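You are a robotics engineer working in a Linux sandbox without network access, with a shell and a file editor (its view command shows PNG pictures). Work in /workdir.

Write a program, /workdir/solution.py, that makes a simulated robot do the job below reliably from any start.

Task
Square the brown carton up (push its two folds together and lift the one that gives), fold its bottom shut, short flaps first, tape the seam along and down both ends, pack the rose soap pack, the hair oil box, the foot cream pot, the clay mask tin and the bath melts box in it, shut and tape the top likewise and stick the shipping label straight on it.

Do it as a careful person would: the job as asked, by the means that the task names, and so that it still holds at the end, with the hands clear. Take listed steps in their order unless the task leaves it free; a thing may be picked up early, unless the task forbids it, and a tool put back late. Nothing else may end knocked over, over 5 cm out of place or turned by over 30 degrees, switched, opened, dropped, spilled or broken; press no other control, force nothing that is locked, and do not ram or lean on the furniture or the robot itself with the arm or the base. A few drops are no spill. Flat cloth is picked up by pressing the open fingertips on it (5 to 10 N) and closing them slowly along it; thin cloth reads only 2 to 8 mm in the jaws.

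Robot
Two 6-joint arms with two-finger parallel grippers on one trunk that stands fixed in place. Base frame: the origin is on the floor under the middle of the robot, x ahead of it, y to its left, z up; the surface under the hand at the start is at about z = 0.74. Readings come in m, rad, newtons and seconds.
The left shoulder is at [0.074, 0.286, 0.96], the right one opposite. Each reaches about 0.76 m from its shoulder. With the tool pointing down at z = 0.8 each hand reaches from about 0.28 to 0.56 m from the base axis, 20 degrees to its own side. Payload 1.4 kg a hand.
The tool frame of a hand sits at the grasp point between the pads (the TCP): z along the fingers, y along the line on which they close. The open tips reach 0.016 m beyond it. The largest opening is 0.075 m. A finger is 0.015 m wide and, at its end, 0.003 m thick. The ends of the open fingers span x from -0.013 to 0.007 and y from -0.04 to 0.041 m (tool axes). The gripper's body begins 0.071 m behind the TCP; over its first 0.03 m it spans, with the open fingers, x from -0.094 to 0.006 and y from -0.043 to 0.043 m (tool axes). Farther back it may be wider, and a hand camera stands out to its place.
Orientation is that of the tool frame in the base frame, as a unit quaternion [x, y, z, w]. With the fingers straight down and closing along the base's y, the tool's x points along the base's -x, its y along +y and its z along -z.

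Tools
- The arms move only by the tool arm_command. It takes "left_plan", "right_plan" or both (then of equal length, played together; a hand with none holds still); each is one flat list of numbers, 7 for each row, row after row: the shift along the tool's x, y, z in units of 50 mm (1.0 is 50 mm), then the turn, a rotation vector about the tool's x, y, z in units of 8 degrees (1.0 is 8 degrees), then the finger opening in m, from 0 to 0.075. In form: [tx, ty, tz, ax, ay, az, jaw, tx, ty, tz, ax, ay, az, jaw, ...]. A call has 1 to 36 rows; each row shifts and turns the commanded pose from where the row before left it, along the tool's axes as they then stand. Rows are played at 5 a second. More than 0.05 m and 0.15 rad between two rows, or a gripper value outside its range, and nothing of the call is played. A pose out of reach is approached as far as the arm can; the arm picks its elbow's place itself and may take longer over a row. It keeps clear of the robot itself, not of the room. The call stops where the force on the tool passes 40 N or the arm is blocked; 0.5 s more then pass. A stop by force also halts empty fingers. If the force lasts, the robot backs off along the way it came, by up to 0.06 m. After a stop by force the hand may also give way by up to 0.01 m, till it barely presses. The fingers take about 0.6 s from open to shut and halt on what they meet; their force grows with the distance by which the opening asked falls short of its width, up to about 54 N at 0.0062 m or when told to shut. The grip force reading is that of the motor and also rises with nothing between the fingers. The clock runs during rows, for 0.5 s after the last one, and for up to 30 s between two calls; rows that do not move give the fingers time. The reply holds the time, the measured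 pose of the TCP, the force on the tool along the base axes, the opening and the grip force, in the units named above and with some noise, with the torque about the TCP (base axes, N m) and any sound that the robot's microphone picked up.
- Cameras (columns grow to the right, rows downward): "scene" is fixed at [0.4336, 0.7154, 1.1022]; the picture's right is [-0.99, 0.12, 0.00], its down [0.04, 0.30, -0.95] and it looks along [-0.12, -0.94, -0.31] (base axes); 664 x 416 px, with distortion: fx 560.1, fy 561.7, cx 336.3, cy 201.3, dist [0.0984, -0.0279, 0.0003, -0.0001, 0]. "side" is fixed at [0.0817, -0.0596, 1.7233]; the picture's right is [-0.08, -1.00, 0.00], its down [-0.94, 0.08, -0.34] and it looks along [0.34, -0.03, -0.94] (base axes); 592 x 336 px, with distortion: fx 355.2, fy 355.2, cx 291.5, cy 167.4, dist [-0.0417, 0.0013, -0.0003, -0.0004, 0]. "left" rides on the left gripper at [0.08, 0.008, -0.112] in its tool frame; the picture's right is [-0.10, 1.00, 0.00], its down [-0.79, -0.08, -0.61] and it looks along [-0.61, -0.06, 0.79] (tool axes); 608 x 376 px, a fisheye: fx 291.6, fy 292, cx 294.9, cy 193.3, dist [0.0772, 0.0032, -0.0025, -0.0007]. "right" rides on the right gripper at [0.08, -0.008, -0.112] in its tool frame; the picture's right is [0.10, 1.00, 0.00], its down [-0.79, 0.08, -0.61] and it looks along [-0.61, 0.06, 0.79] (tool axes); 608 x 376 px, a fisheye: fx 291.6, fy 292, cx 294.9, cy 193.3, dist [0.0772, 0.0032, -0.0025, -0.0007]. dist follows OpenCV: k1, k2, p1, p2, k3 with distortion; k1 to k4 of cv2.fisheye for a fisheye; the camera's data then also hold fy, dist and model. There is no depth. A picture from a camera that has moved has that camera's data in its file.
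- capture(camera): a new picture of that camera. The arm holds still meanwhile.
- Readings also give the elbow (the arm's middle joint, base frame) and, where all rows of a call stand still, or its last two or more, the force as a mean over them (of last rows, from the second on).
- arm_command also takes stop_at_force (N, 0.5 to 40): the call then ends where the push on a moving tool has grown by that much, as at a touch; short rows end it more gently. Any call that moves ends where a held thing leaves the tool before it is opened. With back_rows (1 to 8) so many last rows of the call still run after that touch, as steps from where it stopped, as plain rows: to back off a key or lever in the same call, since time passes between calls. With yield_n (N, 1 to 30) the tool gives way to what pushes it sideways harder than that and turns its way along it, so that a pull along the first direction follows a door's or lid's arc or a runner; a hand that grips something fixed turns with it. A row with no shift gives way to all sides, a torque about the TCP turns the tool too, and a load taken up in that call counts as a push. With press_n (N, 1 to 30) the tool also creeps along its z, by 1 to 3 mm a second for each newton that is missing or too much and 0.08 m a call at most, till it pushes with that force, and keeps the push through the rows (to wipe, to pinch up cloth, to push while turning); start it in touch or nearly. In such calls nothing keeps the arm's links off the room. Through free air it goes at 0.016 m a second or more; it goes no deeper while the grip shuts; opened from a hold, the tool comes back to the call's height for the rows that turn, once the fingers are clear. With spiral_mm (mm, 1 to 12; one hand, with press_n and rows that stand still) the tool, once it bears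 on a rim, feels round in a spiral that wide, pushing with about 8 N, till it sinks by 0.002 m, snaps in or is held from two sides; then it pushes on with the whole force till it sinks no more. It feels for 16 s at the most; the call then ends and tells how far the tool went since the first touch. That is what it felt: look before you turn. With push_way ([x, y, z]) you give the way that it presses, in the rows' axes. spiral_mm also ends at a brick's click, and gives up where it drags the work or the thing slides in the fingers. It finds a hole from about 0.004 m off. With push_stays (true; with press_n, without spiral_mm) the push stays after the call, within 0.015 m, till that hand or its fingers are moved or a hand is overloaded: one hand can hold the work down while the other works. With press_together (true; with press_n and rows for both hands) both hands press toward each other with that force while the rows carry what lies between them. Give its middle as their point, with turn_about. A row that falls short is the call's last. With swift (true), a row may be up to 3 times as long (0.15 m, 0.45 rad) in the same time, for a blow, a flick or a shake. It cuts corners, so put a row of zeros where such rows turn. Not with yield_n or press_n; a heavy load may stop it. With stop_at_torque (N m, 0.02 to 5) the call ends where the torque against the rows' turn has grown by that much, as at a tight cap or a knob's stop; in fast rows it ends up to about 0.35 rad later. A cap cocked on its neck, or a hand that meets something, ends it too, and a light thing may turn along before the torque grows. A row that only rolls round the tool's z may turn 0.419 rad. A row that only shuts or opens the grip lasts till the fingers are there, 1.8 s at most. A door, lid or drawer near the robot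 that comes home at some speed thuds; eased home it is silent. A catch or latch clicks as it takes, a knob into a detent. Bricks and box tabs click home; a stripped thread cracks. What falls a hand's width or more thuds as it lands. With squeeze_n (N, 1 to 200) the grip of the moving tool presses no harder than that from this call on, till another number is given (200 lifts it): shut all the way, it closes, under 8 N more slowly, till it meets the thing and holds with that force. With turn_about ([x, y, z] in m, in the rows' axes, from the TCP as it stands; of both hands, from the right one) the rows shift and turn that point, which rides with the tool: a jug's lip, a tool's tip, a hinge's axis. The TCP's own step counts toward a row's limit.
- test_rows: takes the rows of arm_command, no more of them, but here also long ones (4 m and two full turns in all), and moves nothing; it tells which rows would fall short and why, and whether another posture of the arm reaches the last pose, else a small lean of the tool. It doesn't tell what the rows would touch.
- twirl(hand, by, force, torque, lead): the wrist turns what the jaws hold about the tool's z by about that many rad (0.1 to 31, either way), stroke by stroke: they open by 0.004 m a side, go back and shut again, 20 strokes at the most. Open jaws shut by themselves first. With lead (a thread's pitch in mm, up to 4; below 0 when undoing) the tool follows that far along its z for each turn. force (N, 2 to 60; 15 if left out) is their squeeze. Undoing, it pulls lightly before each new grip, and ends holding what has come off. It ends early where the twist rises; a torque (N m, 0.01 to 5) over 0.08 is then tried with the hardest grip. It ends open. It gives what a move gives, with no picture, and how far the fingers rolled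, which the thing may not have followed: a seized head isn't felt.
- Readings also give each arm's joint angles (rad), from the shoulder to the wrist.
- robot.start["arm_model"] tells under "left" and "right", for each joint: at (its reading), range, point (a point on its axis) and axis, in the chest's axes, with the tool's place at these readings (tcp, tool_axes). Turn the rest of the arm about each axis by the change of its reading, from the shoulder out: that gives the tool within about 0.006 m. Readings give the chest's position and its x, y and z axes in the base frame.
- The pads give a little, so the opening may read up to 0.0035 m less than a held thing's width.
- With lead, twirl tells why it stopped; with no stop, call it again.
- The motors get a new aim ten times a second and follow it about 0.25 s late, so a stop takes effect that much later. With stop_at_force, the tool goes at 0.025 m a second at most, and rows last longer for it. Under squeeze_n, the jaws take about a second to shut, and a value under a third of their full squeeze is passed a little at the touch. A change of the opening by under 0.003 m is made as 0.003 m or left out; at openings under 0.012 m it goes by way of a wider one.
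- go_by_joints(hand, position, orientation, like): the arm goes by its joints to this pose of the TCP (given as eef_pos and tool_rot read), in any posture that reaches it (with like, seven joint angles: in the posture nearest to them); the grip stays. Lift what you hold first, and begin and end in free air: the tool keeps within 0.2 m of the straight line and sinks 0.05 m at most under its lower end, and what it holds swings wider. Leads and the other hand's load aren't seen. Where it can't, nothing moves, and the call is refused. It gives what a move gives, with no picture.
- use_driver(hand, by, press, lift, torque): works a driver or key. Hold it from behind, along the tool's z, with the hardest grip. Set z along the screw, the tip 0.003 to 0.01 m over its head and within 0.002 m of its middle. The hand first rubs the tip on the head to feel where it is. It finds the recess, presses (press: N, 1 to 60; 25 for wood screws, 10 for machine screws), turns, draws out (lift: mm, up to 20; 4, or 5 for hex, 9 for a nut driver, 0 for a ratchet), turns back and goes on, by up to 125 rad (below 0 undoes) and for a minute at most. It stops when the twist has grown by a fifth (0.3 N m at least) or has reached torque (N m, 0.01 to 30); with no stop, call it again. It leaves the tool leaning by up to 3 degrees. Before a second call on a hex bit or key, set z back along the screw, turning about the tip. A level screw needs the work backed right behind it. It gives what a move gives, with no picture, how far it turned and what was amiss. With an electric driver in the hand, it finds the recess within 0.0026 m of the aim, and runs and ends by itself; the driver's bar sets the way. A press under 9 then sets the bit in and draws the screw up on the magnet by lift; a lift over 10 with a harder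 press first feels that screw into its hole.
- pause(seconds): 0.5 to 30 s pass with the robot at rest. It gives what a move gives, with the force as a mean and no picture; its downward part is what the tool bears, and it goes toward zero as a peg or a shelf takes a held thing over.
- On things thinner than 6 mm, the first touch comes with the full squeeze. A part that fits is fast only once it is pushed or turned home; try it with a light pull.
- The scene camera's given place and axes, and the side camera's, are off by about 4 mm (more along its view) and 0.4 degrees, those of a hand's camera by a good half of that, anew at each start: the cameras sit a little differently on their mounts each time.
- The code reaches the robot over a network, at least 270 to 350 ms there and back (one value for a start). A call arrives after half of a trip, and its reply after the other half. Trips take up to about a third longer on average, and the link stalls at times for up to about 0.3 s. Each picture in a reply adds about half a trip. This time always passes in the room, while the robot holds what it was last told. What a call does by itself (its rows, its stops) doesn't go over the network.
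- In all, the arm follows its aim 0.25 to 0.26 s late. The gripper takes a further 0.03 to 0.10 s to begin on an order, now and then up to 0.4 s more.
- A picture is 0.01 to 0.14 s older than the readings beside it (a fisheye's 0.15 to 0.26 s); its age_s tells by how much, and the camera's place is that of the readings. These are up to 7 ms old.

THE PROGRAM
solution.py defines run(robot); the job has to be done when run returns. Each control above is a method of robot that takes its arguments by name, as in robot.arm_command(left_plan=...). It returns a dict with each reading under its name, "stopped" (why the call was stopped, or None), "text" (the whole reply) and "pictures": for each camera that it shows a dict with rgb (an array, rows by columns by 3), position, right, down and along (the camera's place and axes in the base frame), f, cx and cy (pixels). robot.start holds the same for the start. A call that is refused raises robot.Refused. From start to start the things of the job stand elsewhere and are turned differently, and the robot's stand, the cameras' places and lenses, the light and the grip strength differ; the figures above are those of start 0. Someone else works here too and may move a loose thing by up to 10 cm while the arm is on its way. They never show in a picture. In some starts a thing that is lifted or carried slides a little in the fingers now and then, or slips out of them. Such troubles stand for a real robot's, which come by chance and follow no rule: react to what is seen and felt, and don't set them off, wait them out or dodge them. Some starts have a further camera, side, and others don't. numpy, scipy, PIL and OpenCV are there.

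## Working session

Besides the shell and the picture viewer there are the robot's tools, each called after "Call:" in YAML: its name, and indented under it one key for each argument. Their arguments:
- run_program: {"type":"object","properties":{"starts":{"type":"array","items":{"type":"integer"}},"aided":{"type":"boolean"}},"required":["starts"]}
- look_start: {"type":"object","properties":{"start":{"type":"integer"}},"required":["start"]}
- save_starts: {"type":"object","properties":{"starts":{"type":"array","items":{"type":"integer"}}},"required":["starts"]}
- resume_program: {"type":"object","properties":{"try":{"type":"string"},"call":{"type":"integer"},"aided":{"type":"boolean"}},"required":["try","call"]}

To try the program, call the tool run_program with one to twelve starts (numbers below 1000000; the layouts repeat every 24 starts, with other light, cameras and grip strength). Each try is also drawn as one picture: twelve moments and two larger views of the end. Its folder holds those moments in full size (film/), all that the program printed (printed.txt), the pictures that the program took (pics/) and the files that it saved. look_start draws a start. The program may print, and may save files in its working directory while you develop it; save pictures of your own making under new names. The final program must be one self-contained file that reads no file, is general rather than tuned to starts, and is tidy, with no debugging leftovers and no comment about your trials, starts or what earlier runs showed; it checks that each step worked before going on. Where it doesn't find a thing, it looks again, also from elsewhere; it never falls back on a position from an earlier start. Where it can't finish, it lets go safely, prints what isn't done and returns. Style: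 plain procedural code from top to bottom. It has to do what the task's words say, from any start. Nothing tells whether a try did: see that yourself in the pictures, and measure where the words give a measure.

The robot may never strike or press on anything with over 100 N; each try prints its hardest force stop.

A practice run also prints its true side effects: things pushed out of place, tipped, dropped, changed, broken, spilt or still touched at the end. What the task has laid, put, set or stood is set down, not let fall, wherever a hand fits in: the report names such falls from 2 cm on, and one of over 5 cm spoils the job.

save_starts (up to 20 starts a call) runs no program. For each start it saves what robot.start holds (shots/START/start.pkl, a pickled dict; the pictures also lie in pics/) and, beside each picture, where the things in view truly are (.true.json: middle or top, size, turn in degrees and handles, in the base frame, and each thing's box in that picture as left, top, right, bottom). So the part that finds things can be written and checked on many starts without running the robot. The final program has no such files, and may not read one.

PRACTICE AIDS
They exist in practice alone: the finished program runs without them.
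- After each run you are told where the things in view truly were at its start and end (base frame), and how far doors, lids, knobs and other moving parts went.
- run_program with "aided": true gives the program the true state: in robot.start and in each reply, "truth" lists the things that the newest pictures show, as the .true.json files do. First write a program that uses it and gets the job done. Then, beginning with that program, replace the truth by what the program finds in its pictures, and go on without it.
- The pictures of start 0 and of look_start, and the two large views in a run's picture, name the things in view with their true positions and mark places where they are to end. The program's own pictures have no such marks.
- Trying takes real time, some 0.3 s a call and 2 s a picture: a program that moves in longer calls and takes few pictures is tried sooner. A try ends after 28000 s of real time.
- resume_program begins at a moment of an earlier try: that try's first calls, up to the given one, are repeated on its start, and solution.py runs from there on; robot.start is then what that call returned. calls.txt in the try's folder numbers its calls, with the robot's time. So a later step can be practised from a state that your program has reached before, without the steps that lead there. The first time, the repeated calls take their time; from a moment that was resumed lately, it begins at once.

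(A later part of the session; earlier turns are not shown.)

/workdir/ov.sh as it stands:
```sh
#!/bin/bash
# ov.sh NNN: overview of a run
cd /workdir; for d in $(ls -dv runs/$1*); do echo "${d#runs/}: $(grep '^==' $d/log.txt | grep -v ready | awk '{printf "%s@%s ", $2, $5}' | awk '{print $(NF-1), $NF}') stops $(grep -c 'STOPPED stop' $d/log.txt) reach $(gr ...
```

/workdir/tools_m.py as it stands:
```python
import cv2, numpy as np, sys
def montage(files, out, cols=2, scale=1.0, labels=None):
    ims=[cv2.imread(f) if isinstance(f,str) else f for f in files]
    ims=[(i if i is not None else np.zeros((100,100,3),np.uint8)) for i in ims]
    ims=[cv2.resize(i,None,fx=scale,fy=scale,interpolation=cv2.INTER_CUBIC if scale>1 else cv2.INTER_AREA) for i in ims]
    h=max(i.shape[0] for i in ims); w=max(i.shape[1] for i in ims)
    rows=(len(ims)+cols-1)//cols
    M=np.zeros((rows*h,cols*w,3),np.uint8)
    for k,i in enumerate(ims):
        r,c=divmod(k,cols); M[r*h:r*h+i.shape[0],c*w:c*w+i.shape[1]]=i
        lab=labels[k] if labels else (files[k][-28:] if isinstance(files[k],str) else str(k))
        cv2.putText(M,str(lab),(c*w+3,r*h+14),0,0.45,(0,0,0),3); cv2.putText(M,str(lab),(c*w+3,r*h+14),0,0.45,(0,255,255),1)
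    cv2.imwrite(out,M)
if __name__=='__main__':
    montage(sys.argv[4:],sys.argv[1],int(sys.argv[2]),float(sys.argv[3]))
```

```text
truly, at the start (base frame, m): brown carton middle [0.421, -0.178, 0.742], turned -81.0 degrees; rose soap pack middle [0.333, 0.135, 0.754], turned -88.0 degrees; brown carton inside top [0.38, -0.184, 0.818], turned -81.0 degrees; hair oil box middle [0.467, 0.095, 0.757], turned -8.0 degrees; foot cream pot middle [0.318, 0.01, 0.759], turned -162.0 degrees; clay mask tin middle [0.486, 0.008, 0.754], turned -110.0 degrees; bath melts box middle [0.626, -0.059, 0.758], turned -109.0 degrees; shipping label middle [0.578, 0.132, 0.815], turned -92.0 degrees; purple face cloth middle [0.352, 0.385, 0.768], its own corners [[0.375, 0.497, 0.743], [0.411, 0.38, 0.745], [0.318, 0.27, 0.743], [0.416, 0.402, 0.786]], 21% lying open; brown carton left bottom flap middle [0.335, -0.161, 0.748], turned to 0.0 degrees (shut 90.0, open 0.0); brown carton front bottom flap middle [0.336, -0.191, 0.742], turned to 0.0 degrees (shut 90.0, open 0.0); brown carton left wall middle [0.417, -0.148, 0.748], turned to 2.0 degrees (shut 90.0, open 0.0); brown carton left top flap middle [0.498, -0.135, 0.748], turned to 0.0 degrees (shut 90.0, open 0.0); brown carton back bottom flap middle [0.359, -0.339, 0.751], turned to 0.0 degrees (shut 90.0, open 0.0); brown carton front top flap middle [0.507, -0.164, 0.742], turned to 0.0 degrees (shut 90.0, open 0.0); brown carton back wall middle [0.445, -0.326, 0.751], turned to 178.0 degrees (shut 90.0, open 0.0)
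truly, at the end (base frame, m): brown carton middle [0.361, -0.261, 0.864], turned -51.0 degrees; rose soap pack middle [0.333, 0.135, 0.754], turned -88.0 degrees; brown carton inside top [0.421, -0.213, 0.906], turned -51.0 degrees; hair oil box middle [0.467, 0.095, 0.757], turned -8.0 degrees; foot cream pot middle [0.318, 0.01, 0.759], turned -162.0 degrees; clay mask tin middle [0.486, 0.008, 0.754], turned -110.0 degrees; bath melts box middle [0.626, -0.059, 0.758], turned -109.0 degrees; shipping label middle [0.578, 0.132, 0.815], turned -92.0 degrees; brown carton front bottom flap middle [0.391, -0.237, 0.912], turned to 90.3 degrees (shut 90.0, open 0.0); purple face cloth middle [0.352, 0.385, 0.768], its own corners [[0.375, 0.497, 0.743], [0.411, 0.38, 0.745], [0.318, 0.27, 0.743], [0.416, 0.402, 0.786]], 21% lying open; brown carton right bottom flap middle [0.465, -0.266, 0.908], turned to 90.0 degrees (shut 90.0, open 0.0); brown carton left bottom flap middle [0.378, -0.159, 0.908], turned to 90.0 degrees (shut 90.0, open 0.0); brown carton front top flap middle [0.361, -0.261, 0.778], turned to -0.4 degrees (shut 90.0, open 0.0); brown carton right wall middle [0.488, -0.296, 0.864], turned to 89.8 degrees (shut 90.0, open 0.0); brown carton back bottom flap middle [0.452, -0.189, 0.912], turned to 90.3 degrees (shut 90.0, open 0.0); teal tape gun middle [0.438, -0.516, 0.769], turned 27.0 degrees
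truly, parts that move: brown carton left bottom flap turns from 90 (shut) to 0 (open) degrees: 0 at the start, -1.6 to 126.5 on the way, 90 at the end; brown carton front bottom flap turns from 90 (shut) to 0 (open) degrees: 0 at the start, -1.9 to 90.3 on the way, 90.3 at the end; brown carton left wall turns from 90 (shut) to 0 (open) degrees: 2 at the start, 2 to 104.6 on the way, 89.8 at the end; brown carton left top flap turns from 90 (shut) to 0 (open) degrees: 0 at the start, -0.2 to 0 on the way, -0.2 at the end; brown carton back bottom flap turns from 90 (shut) to 0 (open) degrees: 0 at the start, -14 to 90.3 on the way, 90.3 at the end; brown carton front top flap turns from 90 (shut) to 0 (open) degrees: 0 at the start, -0.5 to 2.5 on the way, -0.4 at the end; brown carton back wall turns from 90 (shut) to 0 (open) degrees: 178 at the start, 47.1 to 178 on the way, 90.2 at the end; brown carton right bottom flap turns from 90 (shut) to 0 (open) degrees: -0 at the start, -0 to 116.9 on the way, 90 at the end
Trouble: the tape does not hold the seam.
Trouble: the long flaps do not stay down.
Trouble: a long flap cannot be gripped.
Trouble: a long flap cannot be gripped.
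Not done: tape the bottom, turn the carton over, open its top, pack the rose soap pack, pack the hair oil box, pack the foot cream pot, pack the clay mask tin, pack the bath melts box, fold the short top flaps, fold the long top flaps, tape the top, stick the label on, put the tape gun back, draw the hands back.

start 62: the program ran to its end; ended at 1736 s after 990 calls; force stops 0; side effects: none; picture: runs/110_start62/film.png
truly, at the start (base frame, m): brown carton middle [0.379, -0.177, 0.742], turned -89.0 degrees; rose soap pack middle [0.294, 0.115, 0.754], turned 174.0 degrees; brown carton inside top [0.337, -0.178, 0.818], turned -89.0 degrees; hair oil box middle [0.396, 0.197, 0.757], turned 91.0 degrees; foot cream pot middle [0.472, -0.026, 0.759], turned -86.0 degrees; clay mask tin middle [0.315, 0.017, 0.754], turned -110.0 degrees; bath melts box middle [0.567, -0.05, 0.758], turned -98.0 degrees; shipping label middle [0.508, 0.145, 0.815], turned -81.0 degrees; brown carton left wall middle [0.379, -0.147, 0.748], turned to 2.0 degrees (shut 90.0, open 0.0); brown carton left bottom flap middle [0.296, -0.149, 0.748], turned to 0.0 degrees (shut 90.0, open 0.0); brown carton front bottom flap middle [0.293, -0.179, 0.742], turned to 0.0 degrees (shut 90.0, open 0.0); brown carton left top flap middle [0.461, -0.146, 0.748], turned to 0.0 degrees (shut 90.0, open 0.0); brown carton front top flap middle [0.466, -0.176, 0.742], turned to 0.0 degrees (shut 90.0, open 0.0); brown carton back wall middle [0.382, -0.327, 0.751], turned to 178.0 degrees (shut 90.0, open 0.0); brown carton back bottom flap middle [0.296, -0.329, 0.751], turned to 0.0 degrees (shut 90.0, open 0.0); brown carton back top flap middle [0.469, -0.326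, 0.751], turned to 0.0 degrees (shut 90.0, open 0.0)
truly, at the end (base frame, m): brown carton middle [0.477, -0.2, 0.79], turned -61.0 degrees; shipping label middle [0.381, -0.259, 0.84], turned -152.0 degrees; purple face cloth middle [0.302, 0.384, 0.768], its own corners [[0.325, 0.497, 0.743], [0.361, 0.38, 0.745], [0.268, 0.27, 0.743], [0.366, 0.402, 0.786]], 21% lying open; brown carton back top flap middle [0.377, -0.257, 0.838], turned to 90.3 degrees (shut 90.0, open 0.0); brown carton back wall middle [0.344, -0.276, 0.79], turned to 90.5 degrees (shut 90.0, open 0.0); brown carton right top flap middle [0.444, -0.298, 0.834], turned to 90.0 degrees (shut 90.0, open 0.0); teal tape gun middle [0.398, -0.518, 0.769], turned 16.0 degrees; brown carton right wall middle [0.463, -0.331, 0.79], turned to 89.5 degrees (shut 90.0, open 0.0); brown carton left top flap middle [0.377, -0.178, 0.834], turned to 90.0 degrees (shut 90.0, open 0.0); brown carton front top flap middle [0.444, -0.218, 0.838], turned to 90.3 degrees (shut 90.0, open 0.0); brown carton back bottom flap middle [0.377, -0.257, 0.742], turned to 90.0 degrees (shut 90.0, open 0.0); brown carton left wall middle [0.358, -0.145, 0.79], turned to 89.5 degrees (shut 90.0, open 0.0); brown carton left bottom flap middle [0.377, -0.178, 0.745], turned to 89.7 degrees (shut 90.0, open 0.0); blue sleep shorts middle [0.557, 0.356, 0.772], its own corners (two of the hem, then the upper outer ends) [[0.605, 0.316, 0.741], [0.585, 0.426, 0.741], [0.608, 0.443, 0.766], [0.648, 0.313, 0.745]], the middle of its top edge [0.565, 0.441, 0.785], 19% lying open; sponge middle [0.28, -0.8, 0.856]
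truly, parts that move: brown carton left wall turns from 90 (shut) to 0 (open) degrees: 2 at the start, 2 to 104.2 on the way, 89.5 at the end; brown carton left bottom flap turns from 90 (shut) to 0 (open) degrees: 0 at the start, -1.7 to 126.1 on the way, 89.7 at the end; brown carton front bottom flap turns from 90 (shut) to 0 (open) degrees: 0 at the start, -2.8 to 90.3 on the way, 90 at the end; brown carton left top flap turns from 90 (shut) to 0 (open) degrees: 0 at the start, -67.6 to 129 on the way, 90 at the end; brown carton front top flap turns from 90 (shut) to 0 (open) degrees: 0 at the start, -31.5 to 90.3 on the way, 90.3 at the end; brown carton back wall turns from 90 (shut) to 0 (open) degrees: 178 at the start, 45.8 to 178 on the way, 90.5 at the end; brown carton back bottom flap turns from 90 (shut) to 0 (open) degrees: 0 at the start, -17.2 to 90.3 on the way, 90 at the end; brown carton back top flap turns from 90 (shut) to 0 (open) degrees: 0 at the start, -15.7 to 90.3 on the way, 90.3 at the end
Trouble: the rose soap pack has been moved to a tight place.
Trouble: a place is out of reach of the right arm.
The carton is packed, sealed and labelled.

start 63: the program ran to its end; ended at 1188 s after 699 calls; force stops 0; side effects: none; picture: runs/110_start63/film.png
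truly, at the start (base frame, m): brown carton middle [0.325, -0.155, 0.742], turned -90.0 degrees; rose soap pack middle [0.225, 0.155, 0.754], turned -87.0 degrees; brown carton inside top [0.283, -0.155, 0.818], turned -90.0 degrees; hair oil box middle [0.336, 0.197, 0.757], turned -160.0 degrees; foot cream pot middle [0.195, 0.026, 0.759], turned -91.0 degrees; clay mask tin middle [0.276, 0.047, 0.754], turned 20.0 degrees; bath melts box middle [0.5, -0.135, 0.758], turned 152.0 degrees; shipping label middle [0.44, 0.115, 0.815], turned -90.0 degrees; brown carton left wall middle [0.325, -0.125, 0.748], turned to 2.0 degrees (shut 90.0, open 0.0); brown carton left bottom flap middle [0.243, -0.125, 0.748], turned to 0.0 degrees (shut 90.0, open 0.0); purple face cloth middle [0.252, 0.384, 0.768], its own corners [[0.275, 0.497, 0.743], [0.311, 0.38, 0.745], [0.218, 0.27, 0.743], [0.316, 0.402, 0.786]], 21% lying open; brown carton front bottom flap middle [0.239, -0.155, 0.742], turned to 0.0 degrees (shut 90.0, open 0.0); brown carton left top flap middle [0.407, -0.125, 0.748], turned to 0.0 degrees (shut 90.0, open 0.0); brown carton front top flap middle [0.411, -0.155, 0.742], turned to 0.0 degrees (shut 90.0, open 0.0); brown carton back wall middle [0.325, -0.305, 0.751], turned to 178.0 degrees (shut 90.0, open 0.0); brown carton back bottom flap middle [0.239, -0.305, 0.751], turned to 0.0 degrees (shut 90.0, open 0.0)
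truly, at the end (base frame, m): brown carton middle [0.474, -0.149, 0.79], turned -60.0 degrees; rose soap pack middle [0.225, 0.155, 0.754], turned -87.0 degrees; brown carton inside top [0.408, -0.187, 0.748], turned -60.0 degrees; hair oil box middle [0.336, 0.197, 0.757], turned -160.0 degrees; foot cream pot middle [0.229, 0.027, 0.759], turned -94.0 degrees; clay mask tin middle [0.277, 0.048, 0.754], turned 19.0 degrees; bath melts box middle [0.354, 0.06, 0.758], turned -149.0 degrees; shipping label middle [0.44, 0.115, 0.815], turned -90.0 degrees; brown carton back top flap middle [0.341, -0.231, 0.876], turned to -4.3 degrees (shut 90.0, open 0.0); purple face cloth middle [0.252, 0.384, 0.768], its own corners [[0.275, 0.497, 0.743], [0.311, 0.38, 0.745], [0.218, 0.27, 0.743], [0.316, 0.402, 0.786]], 21% lying open; brown carton right top flap middle [0.475, -0.3, 0.865], turned to -36.4 degrees (shut 90.0, open 0.0); teal tape gun middle [0.36, -0.531, 0.769], turned 19.0 degrees; brown carton back wall middle [0.343, -0.229, 0.79], turned to 91.4 degrees (shut 90.0, open 0.0); brown carton right wall middle [0.462, -0.281, 0.79], turned to 88.6 degrees (shut 90.0, open 0.0); brown carton back bottom flap middle [0.376, -0.21, 0.742], turned to 90.0 degrees (shut 90.0, open 0.0); blue sleep shorts middle [0.507, 0.356, 0.772], its own corners (two of the hem, then the upper outer ends) [[0.555, 0.316, 0.741], [0.535, 0.426, 0.741], [0.558, 0.443, 0.766], [0.598, 0.313, 0.745]], the middle of its top edge [0.515, 0.441, 0.785], 19% lying open
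truly, parts that move: brown carton left wall turns from 90 (shut) to 0 (open) degrees: 2 at the start, 2 to 107.1 on the way, 88.6 at the end; brown carton left bottom flap turns from 90 (shut) to 0 (open) degrees: 0 at the start, 0 to 119.5 on the way, 89.7 at the end; brown carton front bottom flap turns from 90 (shut) to 0 (open) degrees: 0 at the start, -2.1 to 90.3 on the way, 90 at the end; brown carton left top flap turns from 90 (shut) to 0 (open) degrees: 0 at the start, -57.4 to 3.4 on the way, -31 at the end; brown carton front top flap turns from 90 (shut) to 0 (open) degrees: 0 at the start, -39.9 to 1.6 on the way, -20.6 at the end; brown carton back wall turns from 90 (shut) to 0 (open) degrees: 178 at the start, 45.9 to 178 on the way, 91.4 at the end; brown carton back bottom flap turns from 90 (shut) to 0 (open) degrees: 0 at the start, -30.4 to 90.3 on the way, 90 at the end; brown carton right top flap turns from 90 (shut) to 0 (open) degrees: -0 at the start, -65 to -0 on the way, -36.4 at the end
Trouble: the rose soap pack cannot be gripped.
Trouble: the rose soap pack cannot be gripped.
Trouble: the rose soap pack cannot be gripped.
Trouble: the rose soap pack cannot be gripped.
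Not done: pack the rose soap pack, pack the hair oil box, pack the foot cream pot, pack the clay mask tin, pack the bath melts box, fold the short top flaps, fold the long top flaps, tape the top, stick the label on, put the tape gun back, draw the hands back.

start 66: the program ran to its end; ended at 1660 s after 890 calls; force stops 0; side effects: none; picture: runs/110_start66/film.png
truly, at the start (base frame, m): brown carton middle [0.425, -0.255, 0.742], turned -90.0 degrees; rose soap pack middle [0.296, 0.074, 0.754], turned -143.0 degrees; brown carton inside top [0.383, -0.255, 0.818], turned -90.0 degrees; hair oil box middle [0.414, 0.059, 0.757], turned 166.0 degrees; foot cream pot middle [0.295, -0.077, 0.759], turned -113.0 degrees; clay mask tin middle [0.42, -0.024, 0.754], turned -159.0 degrees; bath melts box middle [0.614, -0.164, 0.758], turned 165.0 degrees; shipping label middle [0.54, 0.015, 0.815], turned -90.0 degrees; brown carton front bottom flap middle [0.339, -0.255, 0.742], turned to 0.0 degrees (shut 90.0, open 0.0); purple face cloth middle [0.352, 0.284, 0.768], its own corners [[0.375, 0.397, 0.743], [0.411, 0.28, 0.745], [0.318, 0.17, 0.743], [0.416, 0.302, 0.786]], 21% lying open; brown carton left bottom flap middle [0.343, -0.225, 0.748], turned to 0.0 degrees (shut 90.0, open 0.0); brown carton back bottom flap middle [0.339, -0.405, 0.751], turned to 0.0 degrees (shut 90.0, open 0.0); brown carton left wall middle [0.425, -0.225, 0.748], turned to 2.0 degrees (shut 90.0, open 0.0); brown carton back wall middle [0.425, -0.405, 0.751], turned to 178.0 degrees (shut 90.0, open 0.0); brown carton right bottom flap middle [0.343, -0.435, 0.744], turned to -0.0 degrees (shut 90.0, open 0.0); brown carton right wall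 middle [0.425, -0.435, 0.744], turned to 2.0 degrees (shut 90.0, open 0.0)
truly, at the end (base frame, m): brown carton middle [0.5, -0.217, 0.79], turned -60.0 degrees; shipping label middle [0.408, -0.279, 0.84], turned -150.0 degrees; brown carton back top flap middle [0.401, -0.277, 0.838], turned to 90.3 degrees (shut 90.0, open 0.0); brown carton back wall middle [0.368, -0.296, 0.79], turned to 91.0 degrees (shut 90.0, open 0.0); brown carton right top flap middle [0.467, -0.316, 0.834], turned to 90.0 degrees (shut 90.0, open 0.0); purple face cloth middle [0.352, 0.284, 0.768], its own corners [[0.375, 0.397, 0.743], [0.411, 0.28, 0.745], [0.318, 0.17, 0.743], [0.416, 0.302, 0.786]], 21% lying open; brown carton left top flap middle [0.4, -0.197, 0.834], turned to 90.0 degrees (shut 90.0, open 0.0); brown carton front top flap middle [0.466, -0.236, 0.838], turned to 90.2 degrees (shut 90.0, open 0.0); brown carton right wall middle [0.487, -0.349, 0.79], turned to 89.0 degrees (shut 90.0, open 0.0); brown carton back bottom flap middle [0.401, -0.277, 0.742], turned to 90.0 degrees (shut 90.0, open 0.0); brown carton left wall middle [0.38, -0.164, 0.79], turned to 89.0 degrees (shut 90.0, open 0.0); brown carton left bottom flap middle [0.4, -0.197, 0.745], turned to 89.7 degrees (shut 90.0, open 0.0); teal tape gun middle [0.458, -0.63, 0.769], turned 11.0 degrees
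truly, parts that move: brown carton front bottom flap turns from 90 (shut) to 0 (open) degrees: 0 at the start, -2.8 to 90.3 on the way, 90 at the end; brown carton left bottom flap turns from 90 (shut) to 0 (open) degrees: 0 at the start, -0.3 to 130.7 on the way, 89.7 at the end; brown carton back bottom flap turns from 90 (shut) to 0 (open) degrees: 0 at the start, -14.8 to 90.3 on the way, 90 at the end; brown carton left wall turns from 90 (shut) to 0 (open) degrees: 2 at the start, 2 to 103.6 on the way, 89 at the end; brown carton back wall turns from 90 (shut) to 0 (open) degrees: 178 at the start, 47.3 to 178 on the way, 91 at the end; brown carton right bottom flap turns from 90 (shut) to 0 (open) degrees: -0 at the start, -0 to 130.7 on the way, 89.7 at the end; brown carton right wall turns from 90 (shut) to 0 (open) degrees: 2 at the start, 2 to 132.7 on the way, 89 at the end; brown carton left top flap turns from 90 (shut) to 0 (open) degrees: 0 at the start, -71.8 to 122.9 on the way, 90 at the end
The carton is packed, sealed and labelled.
```

```bash
cd /workdir; ./ov.sh 110
```

```text
110_start28: 17@976 18@978 stops 1 reach 0
    after 10: TROUBLE [630] the clay mask tin has been moved to a tight place
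110_start37: 17@1095 18@1097 stops 1 reach 5
    after 1: TROUBLE [144] the carton is not seen
    after 1: TROUBLE [164] the carton is not seen
    after 1: TROUBLE [184] the carton is not seen
    after 11: TROUBLE [789] the bath melts box has been moved to a tight place
110_start49: end5@345 end5@476 stops 1 reach 0
    after 0: TROUBLE [61] the bath melts box has been moved to a tight place
    after end5: TROUBLE [403] the tape does not hold the seam
    after end5: TROUBLE [534] the tape does not hold the seam
    after end5: TROUBLE [558] the long flaps do not stay down
    after end5: TROUBLE [580] the long flaps do not stay down
110_start51: 17@948 18@950 stops 0 reach 0
    after 11: TROUBLE [623] the bath melts box has been moved to a tight place
110_start54: 17@956 18@958 stops 0 reach 0
110_start56: 4@256 end5@336 stops 1 reach 0
    after end5: TROUBLE [393] the tape does not hold the seam
    after end5: TROUBLE [417] the long flaps do not stay down
    after end5: TROUBLE [438] the long flaps do not stay down
    after end5: TROUBLE [462] the long flaps do not stay down
110_start58: end5@323 end5@490 stops 0 reach 0
    after end5: TROUBLE [381] the tape does not hold the seam
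    after end5: TROUBLE [405] the long flaps do not stay down
    after end5: TROUBLE [549] the tape does not hold the seam
    after end5: TROUBLE [562] the carton has been moved
110_start60: 4@242 end5@318 stops 0 reach 0
    after end5: TROUBLE [376] the tape does not hold the seam
    after end5: TROUBLE [400] the long flaps do not stay down
    after end5: TROUBLE [434] a long flap cannot be gripped
    after end5: TROUBLE [466] a long flap cannot be gripped
110_start62: 17@988 18@990 stops 1 reach 1
    after 7: TROUBLE [495] the rose soap pack has been moved to a tight place
    after 8: TROUBLE [573] a place is out of reach of the right arm
110_start63: 6@425 7@478 stops 0 reach 58
    after 7: TROUBLE [521] the rose soap pack cannot be gripped
    after 7: TROUBLE [561] the rose soap pack cannot be gripped
    after 7: TROUBLE [611] the rose soap pack cannot be gripped
    after 7: TROUBLE [652] the rose soap pack cannot be gripped
110_start65: 17@999 18@1001 stops 2 reach 6
    after 11: TROUBLE [667] the bath melts box has been moved to a tight place
    after 11: TROUBLE [700] the bath melts box has been moved to a tight place
    after 11: TROUBLE [708] the bath melts box has been moved to a tight place
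110_start66: 17@888 18@890 stops 0 reach 0
```

```bash
cd /workdir; for s in 49 56 58 60; do echo "=== $s"; grep -n "whole\|TROUBLE\|flaps\b" runs/110_start$s/log.txt | awk '/whole/{p=1} p' | head -12 | cut -c1-220; done; cat src/p9c_shut.py | head -120
```

```text
=== 49
227:   whole True
236:TROUBLE [403] the tape does not hold the seam
330:   whole True
339:TROUBLE [534] the tape does not hold the seam
351:TROUBLE [558] the long flaps do not stay down
363:TROUBLE [580] the long flaps do not stay down
=== 56
222:   whole True
231:TROUBLE [393] the tape does not hold the seam
243:TROUBLE [417] the long flaps do not stay down
255:TROUBLE [438] the long flaps do not stay down
267:TROUBLE [462] the long flaps do not stay down
=== 58
215:   whole True
224:TROUBLE [381] the tape does not hold the seam
236:TROUBLE [405] the long flaps do not stay down
330:   whole True
339:TROUBLE [549] the tape does not hold the seam
347:TROUBLE [562] the carton has been moved
=== 60
215:   whole True
224:TROUBLE [376] the tape does not hold the seam
236:TROUBLE [400] the long flaps do not stay down
246:TROUBLE [434] a long flap cannot be gripped
256:TROUBLE [466] a long flap cannot be gripped
# ------------------------------------------------------------ shutting the flaps

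NEAR, RIGHT, FAR, LEFT = range(4)


def hinge(k):
    """The middle of an upper flap's hinge, and the way in which it shuts."""
    u, v = axes()
    inward = (v, -u, -v, u)[k]
    out = (HALF_WIDTH, HALF_LENGTH)[k % 2] + BOARD / 2
    return at(0, 0, hinge_height() - 0.004 * (k % 2)) - out * inward, inward


def on_flap(hand, k, angle, reach, R, spot=(0, 0), push=0, aside=0 * X):
    """The fingers' end on the outer face of an upper flap that is folded by an angle."""
    middle, inward = hinge(k)
    normal = cos(angle) * inward - sin(angle) * Z
    point = middle + aside + reach * (sin(angle) * inward + cos(angle) * Z) - 0.003 * normal
    return reaching(hand, point, R, spot, push * normal)


def from_left(lean):
    u = axes()[0]
    return pointing(sin(lean) * u - cos(lean) * Z, -u)


def from_near(lean):
    v = axes()[1]
    return pointing(sin(lean) * v - cos(lean) * Z, -v)


def short_flap_grip(k, angle, rise=0.0, shift=0.0):
    """The right fingers on the top of a short flap that is folded by an angle."""
    middle = hinge(k)[0] + shift * axes()[0]
    T = reaching("right", middle + (0.042 + rise) * Z, from_near(26))
    return turned(T, middle, axes()[1], angle if k == LEFT else -angle)


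def left_folder(angle, reach, push=0):
    lean, x = np.interp(angle, [30, 90], [45, 31]), np.interp(angle, [22, 67], [-0.008, 0.007])
    return on_flap("left", LEFT, angle, reach, from_left(lean), (x, 0), push)


def right_folder(angle, reach, push=0):
    return on_flap("right", RIGHT, angle, reach, from_near(10), (0, 0), push, 0.005 * axes()[1])


def long_flap_grip(k, angle, back=0.0):
    rise = 90 + (angle if k == NEAR else -angle)
    slant = 30 if S["lower"][0] else 15
    if S["lower"][0] and k == NEAR:
        slant = np.interp(S["places"]["carton"][0], [0.37, 0.41], [44, 30])
    return flap_grip(hinge(k)[0], S["places"]["carton"][2], rise, slant, -0.095, 0.047, back)


def across_short_flaps(rise=0.0, t=-0.008, s=-0.055, out=20):
    """The right fingers lying over both short flaps."""
    u = axes()[0]
    R = turn(u, out) @ pointing(-sin(35) * u - cos(35) * Z, -u)
    t -= 0.5 * rise * np.tan(np.radians(out))
    return reaching("right", at(s, t, hinge_height() - 0.002 + rise), R, (-0.008, 0))


def presser(k, rise, push=0):
    """The shut right fingers over a long flap."""
    point = at(0.02, 0.032 if k == FAR else -0.032, hinge_height() + 0.003 + rise)
    return reaching("right", point, from_near(12), push=-push * Z)


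def astride_seam(rise, down=0, s=-0.08):
    """The open left fingertips on both long flaps."""
    point = at(s, 0, hinge_height() + 0.002 + rise)
    return reaching("left", point, from_left(55), (0.007, 0), -down * Z)


def flap_angles():
    return S["places"]["carton"][4:]


def see_flaps(hands, **ranges):
    """Look at the carton after some flaps were folded to within ranges of angles."""
    values = S["places"]["carton"].copy()
    scan = [(4 + WALLS.index(name), range(low, high + 1, 8)) for name, (low, high) in ranges.items()]
    for k, choices in scan:
        values[k] = np.median(choices)
    expect(standing, *values)
    see_carton(*hands, scan=scan)


def fold_short_flaps():
    """Both hands fold the short flaps in, each pushing against the other."""
    def hovers():
        return {"left": left_folder(flap_angles()[LEFT] - 12, 0.125),
                "right": right_folder(flap_angles()[RIGHT] - 12, 0.125)}

    approach(hovers, 0.0)
    arcs = [np.linspace(flap_angles()[k] - 22, 75, 9) for k in (LEFT, RIGHT)]
    move(left_folder(arcs[0][0], 0.085), right_folder(arcs[1][0], 0.085))
    move([left_folder(angle, 0.06, 3) for angle in arcs[0][1:]],
         [right_folder(angle, 0.06, 3) for angle in arcs[1][1:]], step=0.015)
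    crease_short_flaps()


def crease_short_flaps():
    """Bend both short flaps well past level, so that they stay low."""
    move([left_folder(angle, 0.05, 4) for angle in (90, 105, 122)],
         [right_folder(angle, 0.05, 4) for angle in (90, 105, 125)], step=0.015)
    #D show("deep"); tru()
    wait(10)
    move([left_folder(90, 0.05), left_folder(45, 0.07), left_folder(5, 0.12)],
         [right_folder(90, 0.05), right_folder(45, 0.08), right_folder(25, 0.13)])
    see_flaps(HANDS, left=(-3, 85), right=(-3, 85))
    if min(flap_angles()[[LEFT, RIGHT]]) < 40:
        raise Failed("the short flaps are not folded")


def press_down(k):
    """The right hand takes a half shut long flap over from the left one and shuts it."""
    go("right", presser(k, 0.045))
    move(right=presser(k, 0.024, 4), step=0.01)
```

```bash
cd /workdir; sed -n 222,238p runs/110_start49/log.txt | cut -c1-260; echo; sed -n 218,232p runs/110_start56/log.txt | cut -c1-260; echo; sed -n 212,225p runs/110_start58/log.txt | cut -c1-260; sed -n 212,225p runs/110_start60/log.txt | cut -c1-260; cat src/p8_track.py; sed -n 120,240p src/p9c_shut.py
```

```text
   [376] roll -132 -46 45 0 0 at -135 -4 -49 dr -2 0 -1 F 3 -3 -4 r 15
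travel left 2 corners 18 rows
   in hand [ 0.005 -0.001 -0.005  0.404  0.094 -2.   ] 0.69
travel right 4 corners 36 rows
[391] laid t=724 | l 246 417 1029 F 1 1 0 w10.0 | r 542 -526 763 F -1 0 -1 w21.8
   whole True
travel left 2 corners 20 rows
travel left 2 corners 20 rows
choose right view [0.06 0.03 0.4 ] ease 0.017
travel right 2 corners 30 rows
travel right 2 corners 14 rows
choose left viewing [ 0.  0. 50.] ease 0.028
travel left 2 corners 21 rows
   seen [  0.462  -0.161 -54.379  89.263  74.205  92.264  94.057  87.475] 0.73 err 2 -1 yaw -0.4 sh 89
TROUBLE [403] the tape does not hold the seam
     true [0.397, -0.204, 0.864] -54.0 tilt 90 sh 89
travel left 2 corners 21 rows

travel left 2 corners 21 rows
   in hand [ 0.001 -0.     0.002  0.685  0.641 -1.534] 0.60
travel right 3 corners 32 rows
[381] laid t=715 | l 243 417 1030 F 0 -1 0 w9.9 | r 354 -507 761 F -1 0 4 w21.8
   whole True
travel left 2 corners 21 rows
travel left 2 corners 21 rows
choose right view [0.06 0.03 0.4 ] ease 0.027
travel right 3 corners 34 rows
travel right 2 corners 13 rows
choose left viewing [ 0.  0. 35.] ease 0.030
travel left 2 corners 23 rows
   seen [  0.384  -0.167 -54.79   89.872  74.091  88.279  87.913  85.098] 0.73 err 1 1 yaw 0.2 sh 89
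TROUBLE [393] the tape does not hold the seam
     true [0.32, -0.212, 0.864] -55.0 tilt 90 sh 89

   in hand [ 0.005 -0.001 -0.001  1.32  -1.797 -1.224] 0.67
travel right 3 corners 33 rows
[369] laid t=710 | l 243 417 1029 F 0 0 0 w10.0 | r 363 -546 763 F 0 0 2 w21.7
   whole True
travel left 2 corners 21 rows
travel left 2 corners 21 rows
choose right view [0.06 0.03 0.4 ] ease 0.029
travel right 2 corners 32 rows
travel right 2 corners 14 rows
choose left viewing [ 0.  0. 35.] ease 0.029
travel left 2 corners 23 rows
   seen [  0.376  -0.166 -53.868  89.692  72.771  92.794  89.179  84.107] 0.65 err 1 -1 yaw 0.1 sh 89
TROUBLE [381] the tape does not hold the seam
     true [0.313, -0.21, 0.864] -54.0 tilt 90 sh 89
   in hand [ 0.004 -0.001 -0.005  1.266 -0.779 -0.218] 0.62
travel right 3 corners 33 rows
[364] laid t=688 | l 246 418 1028 F -1 0 0 w9.9 | r 397 -557 765 F -1 0 1 w21.8
   whole True
travel left 2 corners 19 rows
travel left 2 corners 19 rows
choose right view [0.06 0.03 0.4 ] ease 0.029
travel right 2 corners 31 rows
travel right 2 corners 13 rows
choose left viewing [ 0.  0. 35.] ease 0.028
travel left 2 corners 21 rows
   seen [  0.392  -0.172 -53.21   91.154  53.022  86.072  89.186  85.396] 0.66 err 3 -2 yaw -0.2 sh 89
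TROUBLE [376] the tape does not hold the seam
     true [0.327, -0.216, 0.864] -53.0 tilt 90 sh 89
# ---------------------------------------------------------- keeping track of things
# The carton's frame lies on the table under it: s (axis u) runs along it to the
# right, and t (axis v) across it, away from the robot.

def axes():
    R = turn(Z, S["places"]["carton"][2])
    return R[:, 0], R[:, 1]


def at(s, t, z):
    return apply(flat(*S["places"]["carton"][:3], TABLE), [s, t, z])


def lying(x, y, yaw, shear):
    return moved(lying_frame(x, y, yaw, shear), carton_blocks(shear, lower=S["lower"]))


def hinge_height():
    """How high the upper rim of the standing carton is over the table."""
    return 2 * HALF_HEIGHT + (BOARD / 2 if S["lower"][0] else FLAP)


def standing(x, y, yaw, shear, *upper):
    T = flat(x, y, yaw, TABLE + hinge_height() - HALF_HEIGHT)
    return moved(T, carton_blocks(shear, upper, S["lower"]))


def expect(shape, *values):
    """Note the form that the carton has, or should have by now."""
    S["shape"], S["places"]["carton"] = shape, np.array(values, float)
    S["things"]["carton"] = shape(*values)


def all_but(*names):
    return [b for name, some in S["things"].items() if name not in names for b in some]


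def look_at(hand, target, away=0.2):
    """Bring a hand's camera to where it has a good view of a point."""
    out = unit((target - arm_base(hand)) * [1, 1, 0])

    def viewing(more, swing, lean):
        way = turn(Z, swing * SIDE[hand]) @ out
        z = sin(lean) * way - cos(lean) * Z
        return [frame(target - (away + more) * z, pointing(z, -way))]

    how, room = choose(hand, viewing, grid([0, 0.06, 0.12], [0, -25, 25, 50], [35, 20, 50, 5]), enough=0.02)
    if room > 0.006:
        travel(hand, viewing(*how)[0], exact=False)


def free_hands():
    """The hands that hold nothing and are clear of the carton."""
    return [hand for hand in HANDS if S["held"][hand] is None
            and block_gap(arm_balls(hand, joints(hand)), S["things"].get("carton", [])) > 0.012]


def other_views(target, away, hands=HANDS):
    """Pictures of a place from elsewhere, by hands that are free. They go back afterwards."""
    pics = []
    for hand in hands:
        before = S["aim"][hand]
        if hand in free_hands():
            with contextlib.suppress(Failed):
                look_at(hand, target, away)
                pics.append(snap(hand))
            travel(hand, before, exact=False)
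    return pics


def snaps(*hands):
    return [snap(name) for name in (*fixed_cameras(), *hands)]


def support(pics, blocks, cover):
    """The share of a shape's edges that the pictures show."""
    weights = [each[-1] for each in sightings(pics, blocks, cover, 2)]
    return sum(w.sum() for w in weights) / (sum(len(w) for w in weights) + 10)


def fit_carton(pics, values, scan):
    spread, cover = [0.015, 0.015, 5, 6, 8, 8, 8, 8][:len(values)], all_but("carton")
    for _ in range(2 if scan else 1):
        for k, choices in scan:
            tries = [np.where(np.arange(len(values)) == k, choice, values) for choice in choices]
            values = max(tries, key=lambda v: support(pics, S["shape"](*v), cover))
        values, share, _ = fit(pics, S["shape"], values, spread, cover, (18, 12, 8, 5, 3, 2.5))
    return values, share


def search_carton(pics, values, span, swing):
    """Guesses at where the carton has got to, by its colour."""
    x, y, yaw, *form = values
    inside = filling(S["shape"](0, 0, 0, *form), 3)
    low, high = inside.min(0), inside.max(0)
    around = ring(*(low + high)[:2] / 2, TABLE, *(high - low)[:2] * 0.65 + 0.02, 16)
    near = np.arange(-span, span + 0.01, 0.03)
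    found = search(pics, [(inside, CARD, 0.85), (around, WOOD, 0.15)],
                   grid(x + near, y + near, yaw + np.arange(-swing, swing + 1, 10)), (0.03, 0.03, 10), 2)
    return [np.r_[place + [0, 0, more], form] for place, _ in found for more in (0, -12, 12)]


def see_carton(*hands, scan=()):
    """Find the carton anew, scanning some values (index, choices). Tells whether it has moved."""
    before = S["places"]["carton"]
    pics = snaps(*hands)
    for attempt, needed in enumerate((0.47, 0.44, 0.4)):
        if attempt:
            pics += other_views(at(0, 0, 0.08), 0.18 + 0.07 * attempt)
        values, share = fit_carton(pics, before, scan)
        #D log("   seen", values, "%.2f" % share, compare(values))
        if share < 0.5:
            guesses = search_carton(pics, before, 0.12 + 0.03 * attempt, 30 + 30 * attempt)
            fits = sorted((fit_carton(pics, guess, ()) for guess in guesses), key=lambda each: -each[1])
            values, share = max([(values, share)] + [fit_carton(pics, v, scan) for v, _ in fits[:2]],
                                key=lambda each: each[1])
            #D log("   searched", values, "%.2f" % share, compare(values))
        if share > needed:
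            expect(S["shape"], *values)
            return np.linalg.norm((values - before)[:3] * [1, 1, 0.003]) > 0.015
    raise Failed("the carton is not seen")


def sight_of(name, pics, attempt):
    """Where pictures show a thing: in its old place by its edges, or else by its colours too."""
    x, y, yaw = before = S["places"][name]
    is_round = name in GOODS and GOODS[name][1]
    place, share, _ = fit(pics, look_of(name)[0], before, (0.015, 0.015, 0.01 if is_round else 15),
                          all_but(name), (12, 8, 5, 3, 2.5))
    #D log("   seen", name, place, "edges %.2f" % share, compare_thing(name, place))
    if share > (0.48 if is_round else 0.62):
        return place
    for span, count, needed in ((0.021, 1, 0.5), (0.14 + 0.07 * attempt, 3 + attempt, 0.36)):
        place, quality = locate(name, pics, (x - span, x + span), (y - span, y + span), count)
        #D log("   seen", name, place, "%.2f" % quality, compare_thing(name, place))
        if quality > needed:
            if name in GOODS:
                place[2] = yaw + wrap(place[2] - yaw, 180) * (not is_round)
            return place
    return None


def see_thing(name, *hands):
    """Find a thing on the table anew. Tells whether it has moved."""
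    before = S["places"][name]
    pics = snaps(*hands)
    for attempt in range(4):
        if attempt:
            aside = 0.06 * (attempt - 1) * turn(Z, 150 * attempt)[0]
            pics += other_views(np.r_[before[:2], TABLE] + aside, 0.24)
        place = sight_of(name, pics, attempt)
        if place is not None:
            remember(name, place)
            distance = np.linalg.norm((place - before)[:2])
            if name == "gun" and distance > 0.025 and "gun's own place" in S:
                S["gun's own place"] = S["gun's own place"] + place - before
            return distance > 0.015
    raise Failed("the %s is not seen" % name)


def approach(hovers, opening, name="carton"):
    """Bring hands to the poses that hovers() gives, anew if the thing turns out to have moved."""
    for _ in range(4):
        poses = hovers()
        for hand in sorted(poses, key=lambda hand: -ease(hand, poses[hand], opening, [name])):
            travel(hand, poses[hand], opening, exact=False)
        if not (see_carton(*poses) if name == "carton" else see_thing(name, *poses)):
            return
    raise Failed("the %s does not stay in its place" % name)


    move(right=presser(k, 0.024, 4), step=0.01)
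    grip("left", 0.01)
    move(left=long_flap_grip(k, 62, 0.06))
    move(right=presser(k, 0, 10), step=0.01)


def grip_long_flap(k):
    for _ in range(3):
        approach(lambda: {"left": long_flap_grip(k, flap_angles()[k], 0.07)}, 0.04)
        go("left", long_flap_grip(k, flap_angles()[k]))
        grip("left", 0.0)
        if width("left") > 0.0012:
            return
        let_flap_go()
    raise Failed("a long flap cannot be gripped")


def bring_back():
    """Draw the standing carton back to its work place, if it has got away from there."""
    if S["shape"] is standing and flap_angles()[FAR] < 65 and astray():
        park("right")
        grip_long_flap(FAR)
        values = S["places"]["carton"]
        go("left", flat(*S["work place"]) @ inverse(flat(*values[:3])) @ S["aim"]["left"], step=0.012)
        expect(standing, *S["work place"], *values[3:])
        let_flap_go()
        see_carton("left")


def fold_far_flap():
    """The left hand folds the far flap, while the right one keeps the short flaps down."""
    grip_long_flap(FAR)
    move(left=long_flap_grip(FAR, -8))
    travel("right", across_short_flaps(0.09, -0.003, -0.025, 8), 0.0, exact=False)
    go("right", across_short_flaps(0.05, -0.003, out=8))
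    move(right=across_short_flaps(0, -0.003, out=8), step=0.015)
    settle("right")
    #D show("chord"); tru()
    move([long_flap_grip(FAR, 20), long_flap_grip(FAR, 45)],
         [across_short_flaps(0, -0.005, out=12), across_short_flaps()])
    move(right=[across_short_flaps(0.03, -0.012), across_short_flaps(0.095, -0.012, -0.035, 35)])
    move(left=long_flap_grip(FAR, 62))
    move(right=presser(FAR, 0.08))
    press_down(FAR)


def fold_long_flaps():
    if flap_angles()[FAR] < 30:
        fold_far_flap()
    else:
        travel("right", presser(FAR, 0.08), 0.0)
        move(right=presser(FAR, 0, 10), step=0.01)
    see_flaps(("left",), far=(90, 90), left=(90, 90), right=(90, 90))
    grip_long_flap(NEAR)
    move(left=[long_flap_grip(NEAR, angle) for angle in np.linspace(flap_angles()[NEAR], 62, 5)])
    move(right=[presser(FAR, 0.075), presser(NEAR, 0.075)])
    press_down(NEAR)
    wait(5)
    move(right=presser(NEAR, 0.1))
    see_flaps(HANDS, near=(3, 67), far=(3, 67))
    if min(flap_angles()[[NEAR, FAR]]) < 30:
        raise Failed("the long flaps are not folded")


def hold_seam():
    for _ in range(2):
        travel("left", astride_seam(0.07, s=-0.1), 0.07, exact=False)
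        go("left", astride_seam(0.062))
        move(left=astride_seam(0, 18), step=0.012)
        #D show("astride"); tru()
        see_flaps(("right",), near=(43, 91), far=(43, 91))
        if min(flap_angles()[[NEAR, FAR]]) > 75:
            return
        move(left=[astride_seam(0.01), astride_seam(0.07)])
    raise Failed("the long flaps do not stay down")


def grip_short_flap(k):
    approach(lambda: {"right": short_flap_grip(k, flap_angles()[k], 0.07)}, 0.05)
    go("right", short_flap_grip(k, flap_angles()[k]))
    grip("right", 0.0)


def bend_short_flap(k, first):
    """Bend the gripped flap in. A push on an unbent flap would fold the carton flat again."""
    move(right=[short_flap_grip(k, angle) for angle in np.linspace(first, 56, 5)[1:]], step=0.012)
    #D show("bent"); tru()
    wait(3)
    move(right=[short_flap_grip(k, angle) for angle in (44, 32)], step=0.012)
    grip("right", 0.03)
    move(right=short_flap_grip(k, 28, 0.07))
    see_flaps(("right",), **{WALLS[k]: (3, 43)})


def square_by_flaps():
    """With the far flap in the left hand, bring the right wall to a right angle."""
    x, y, yaw, shear, *upper = S["places"]["carton"]
    skew = HALF_WIDTH * cos(shear)
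    expect(standing, *at(skew, 0, 0)[:2], yaw, 90, *upper)
    move(right=short_flap_grip(RIGHT, 0, 0, 0.7 * skew), step=0.008)
    go("right", short_flap_grip(RIGHT, 0))
    move(right=[short_flap_grip(RIGHT, angle) for angle in (11, 22)], step=0.008)
    #D show("begun"); tru()
    let_flap_go()
    park("left")


def fold_first_short_flaps():
    if S["shape"] is lying:
        stand_up(*work_place(0.38))
        grip_short_flap(RIGHT)
        square_by_flaps()
        bend_short_flap(RIGHT, 22)
    for k in (RIGHT, LEFT):
        if flap_angles()[k] < 15:
            grip_short_flap(k)
            bend_short_flap(k, flap_angles()[k])
    fold_short_flaps()
```

```bash
cd /workdir; cat off.py | head -80; cat sh2.py; ls runs/110_start60/pics | tail -30 | tr '\n' ' '
```

```text
import sys,glob; sys.path[:0]=['/workdir','/workdir/tmp']
import lib; from lib import *; from fake import Fake; import model; from tools_m import montage
D['stdout']=1
def loadrun(k):
    d=sorted(glob.glob('runs/%s*'%k))[-1]; P,s=pickle.load(open(d+'/pics.pkl','rb')); n=int(d.split('start')[1]); S.clear(); S.update(s); S['shape']=globals().get(S.get('shape')); S['robot']=Fake(n%24); S['fault']=dict.fromkeys(HANDS,USUAL_FAULT) if k.startswith('045') else S['fault']; return [develop(p) for p in P],n
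def overlay(pic,blocks,cover=(),s=1,im=None):
    if im is None: im=cv2.resize(pic['rgb'][:,:,::-1],None,fx=s,fy=s,interpolation=cv2.INTER_CUBIC); e=cv2.resize(cv2.morphologyEx(pic['free'],cv2.MORPH_GRADIENT,np.ones((2,2))),im.shape[1::-1]); im[e>0]=(255,255,0)
    m=edge_marks(pic,blocks,cover)
    for p in (project(pic,mark_points(blocks,m))+0.5)*s-0.5: cv2.circle(im,tuple(np.round(p*8).astype(int).tolist()),10,(0,0,255),-1,cv2.LINE_AA,3)
    return im
def prep(n):
    P,s=pickle.load(open('tmp/prep%d.pkl'%n,'rb')); S.clear(); S.update(s); S['robot']=Fake(n%24); return P
def crops(pics,c,B,k,w=140,h=110,s=2,cover=()):
    sc=[in_view(p,c+grid([-.04,0,.04],[-.04,.04],[0]))[1].mean()**3/np.linalg.norm(p['eye']-c) for p in pics]; out=[]
    for i in np.argsort(sc)[::-1][:k]:
        p=pics[i]; x,y=project(p,c[None])[0].astype(int); x0=np.clip(x-w,0,p['rgb'].shape[1]-2*w); y0=np.clip(y-h,0,p['rgb'].shape[0]-2*h); out.append(overlay(p,B,cover,s=s)[s*y0:s*(y0+2*h),s*x0:s*(x0+2*w)])
    return out
def ortho(pics,z=TABLE,x=(0.1,0.95),y=(-0.8,0.6),r=0.0025):
    xs=np.arange(x[1],x[0],-r); ys=np.arange(y[1],y[0],-r); P=np.stack([*np.meshgrid(xs,ys,indexing='ij'),np.full((len(xs),len(ys)),z)],-1); st=[]
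    for p in pics:
        (a,b),s=in_view(p,P); im=p['rgb'][a,b].astype(np.float32); im[~s]=np.nan; st.append(im)
    import warnings; warnings.simplefilter('ignore'); im=np.nan_to_num(np.nanmedian(st,0))[:,:,::-1].astype(np.uint8).copy()
    for v in np.arange(0.1,1,0.1): cv2.line(im,(0,int((x[1]-v)/r)),(12,int((x[1]-v)/r)),(0,0,255))
    return im
def st(run,k):
    s=pickle.load(open('runs/%s/mark_%s.pkl'%(run,k),'rb'))[0]; S.clear(); S.update(s); S['robot']=Fake(int(run.split('start')[1])%24); S['shape']=globals().get(S['shape'])
def why(hand,P,opening):
    q,room=joints_for(hand,np.array(P)); B=arm_balls(hand,q,opening); T=P[0]
    return 'lean %d head %d room %s q %s %s'%(np.degrees(np.arccos(-T[2,2])),np.degrees(np.arctan2(T[1,2],T[0,2])),room.round(2),np.degrees(q[0]).round(),{n[:5]:g for n,b in S['things'].items() for g in [round(1000*float(block_gap(B,b).min()))] if g<25})
import sys,pickle,subprocess,numpy as np,os,glob
from tools_m import montage
a=sys.argv[1:]; d=sorted(glob.glob('runs/%s*'%a[0]))[-1] if a[0]!='-' else sorted(glob.glob('runs/*'))[-1]
P=pickle.load(open(d+'/pics.pkl','rb'))[0]; cols=int(a[1]); sc=float(a[2])
if len(a)>3:
    k=a[3].split(','); rng=[[int(v) for v in x.split('-')] for x in k if x[0].isdigit()]; nm=[x for x in k if not x[0].isdigit()]
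    P=[p for p in P if (not nm or p['name'] in nm) and (not rng or any(r[0]<=p['n']<=r[-1] for r in rng))]
print(len(P))
montage([np.clip(255*(p['rgb'][:,:,::-1]/255.)**0.85,0,255).astype(np.uint8) for p in P],'tmp/a.png',cols,sc,[p['tag'] for p in P])
454_side.json 454_side.png 455_left.json 455_left.png 462_scene.json 462_scene.png 464_scene.json 464_scene.png 465_side.json 465_side.png 467_scene.json 467_scene.png 468_side.json 468_side.png 469_left.json 469_left.png 477_scene.json 477_scene.png 478_side.json 478_side.png 479_left.json 479_left.png 485_scene.json 485_scene.png 486_side.json 486_side.png 487_left.json 487_left.png 494_scene.json 494_scene.png 
```

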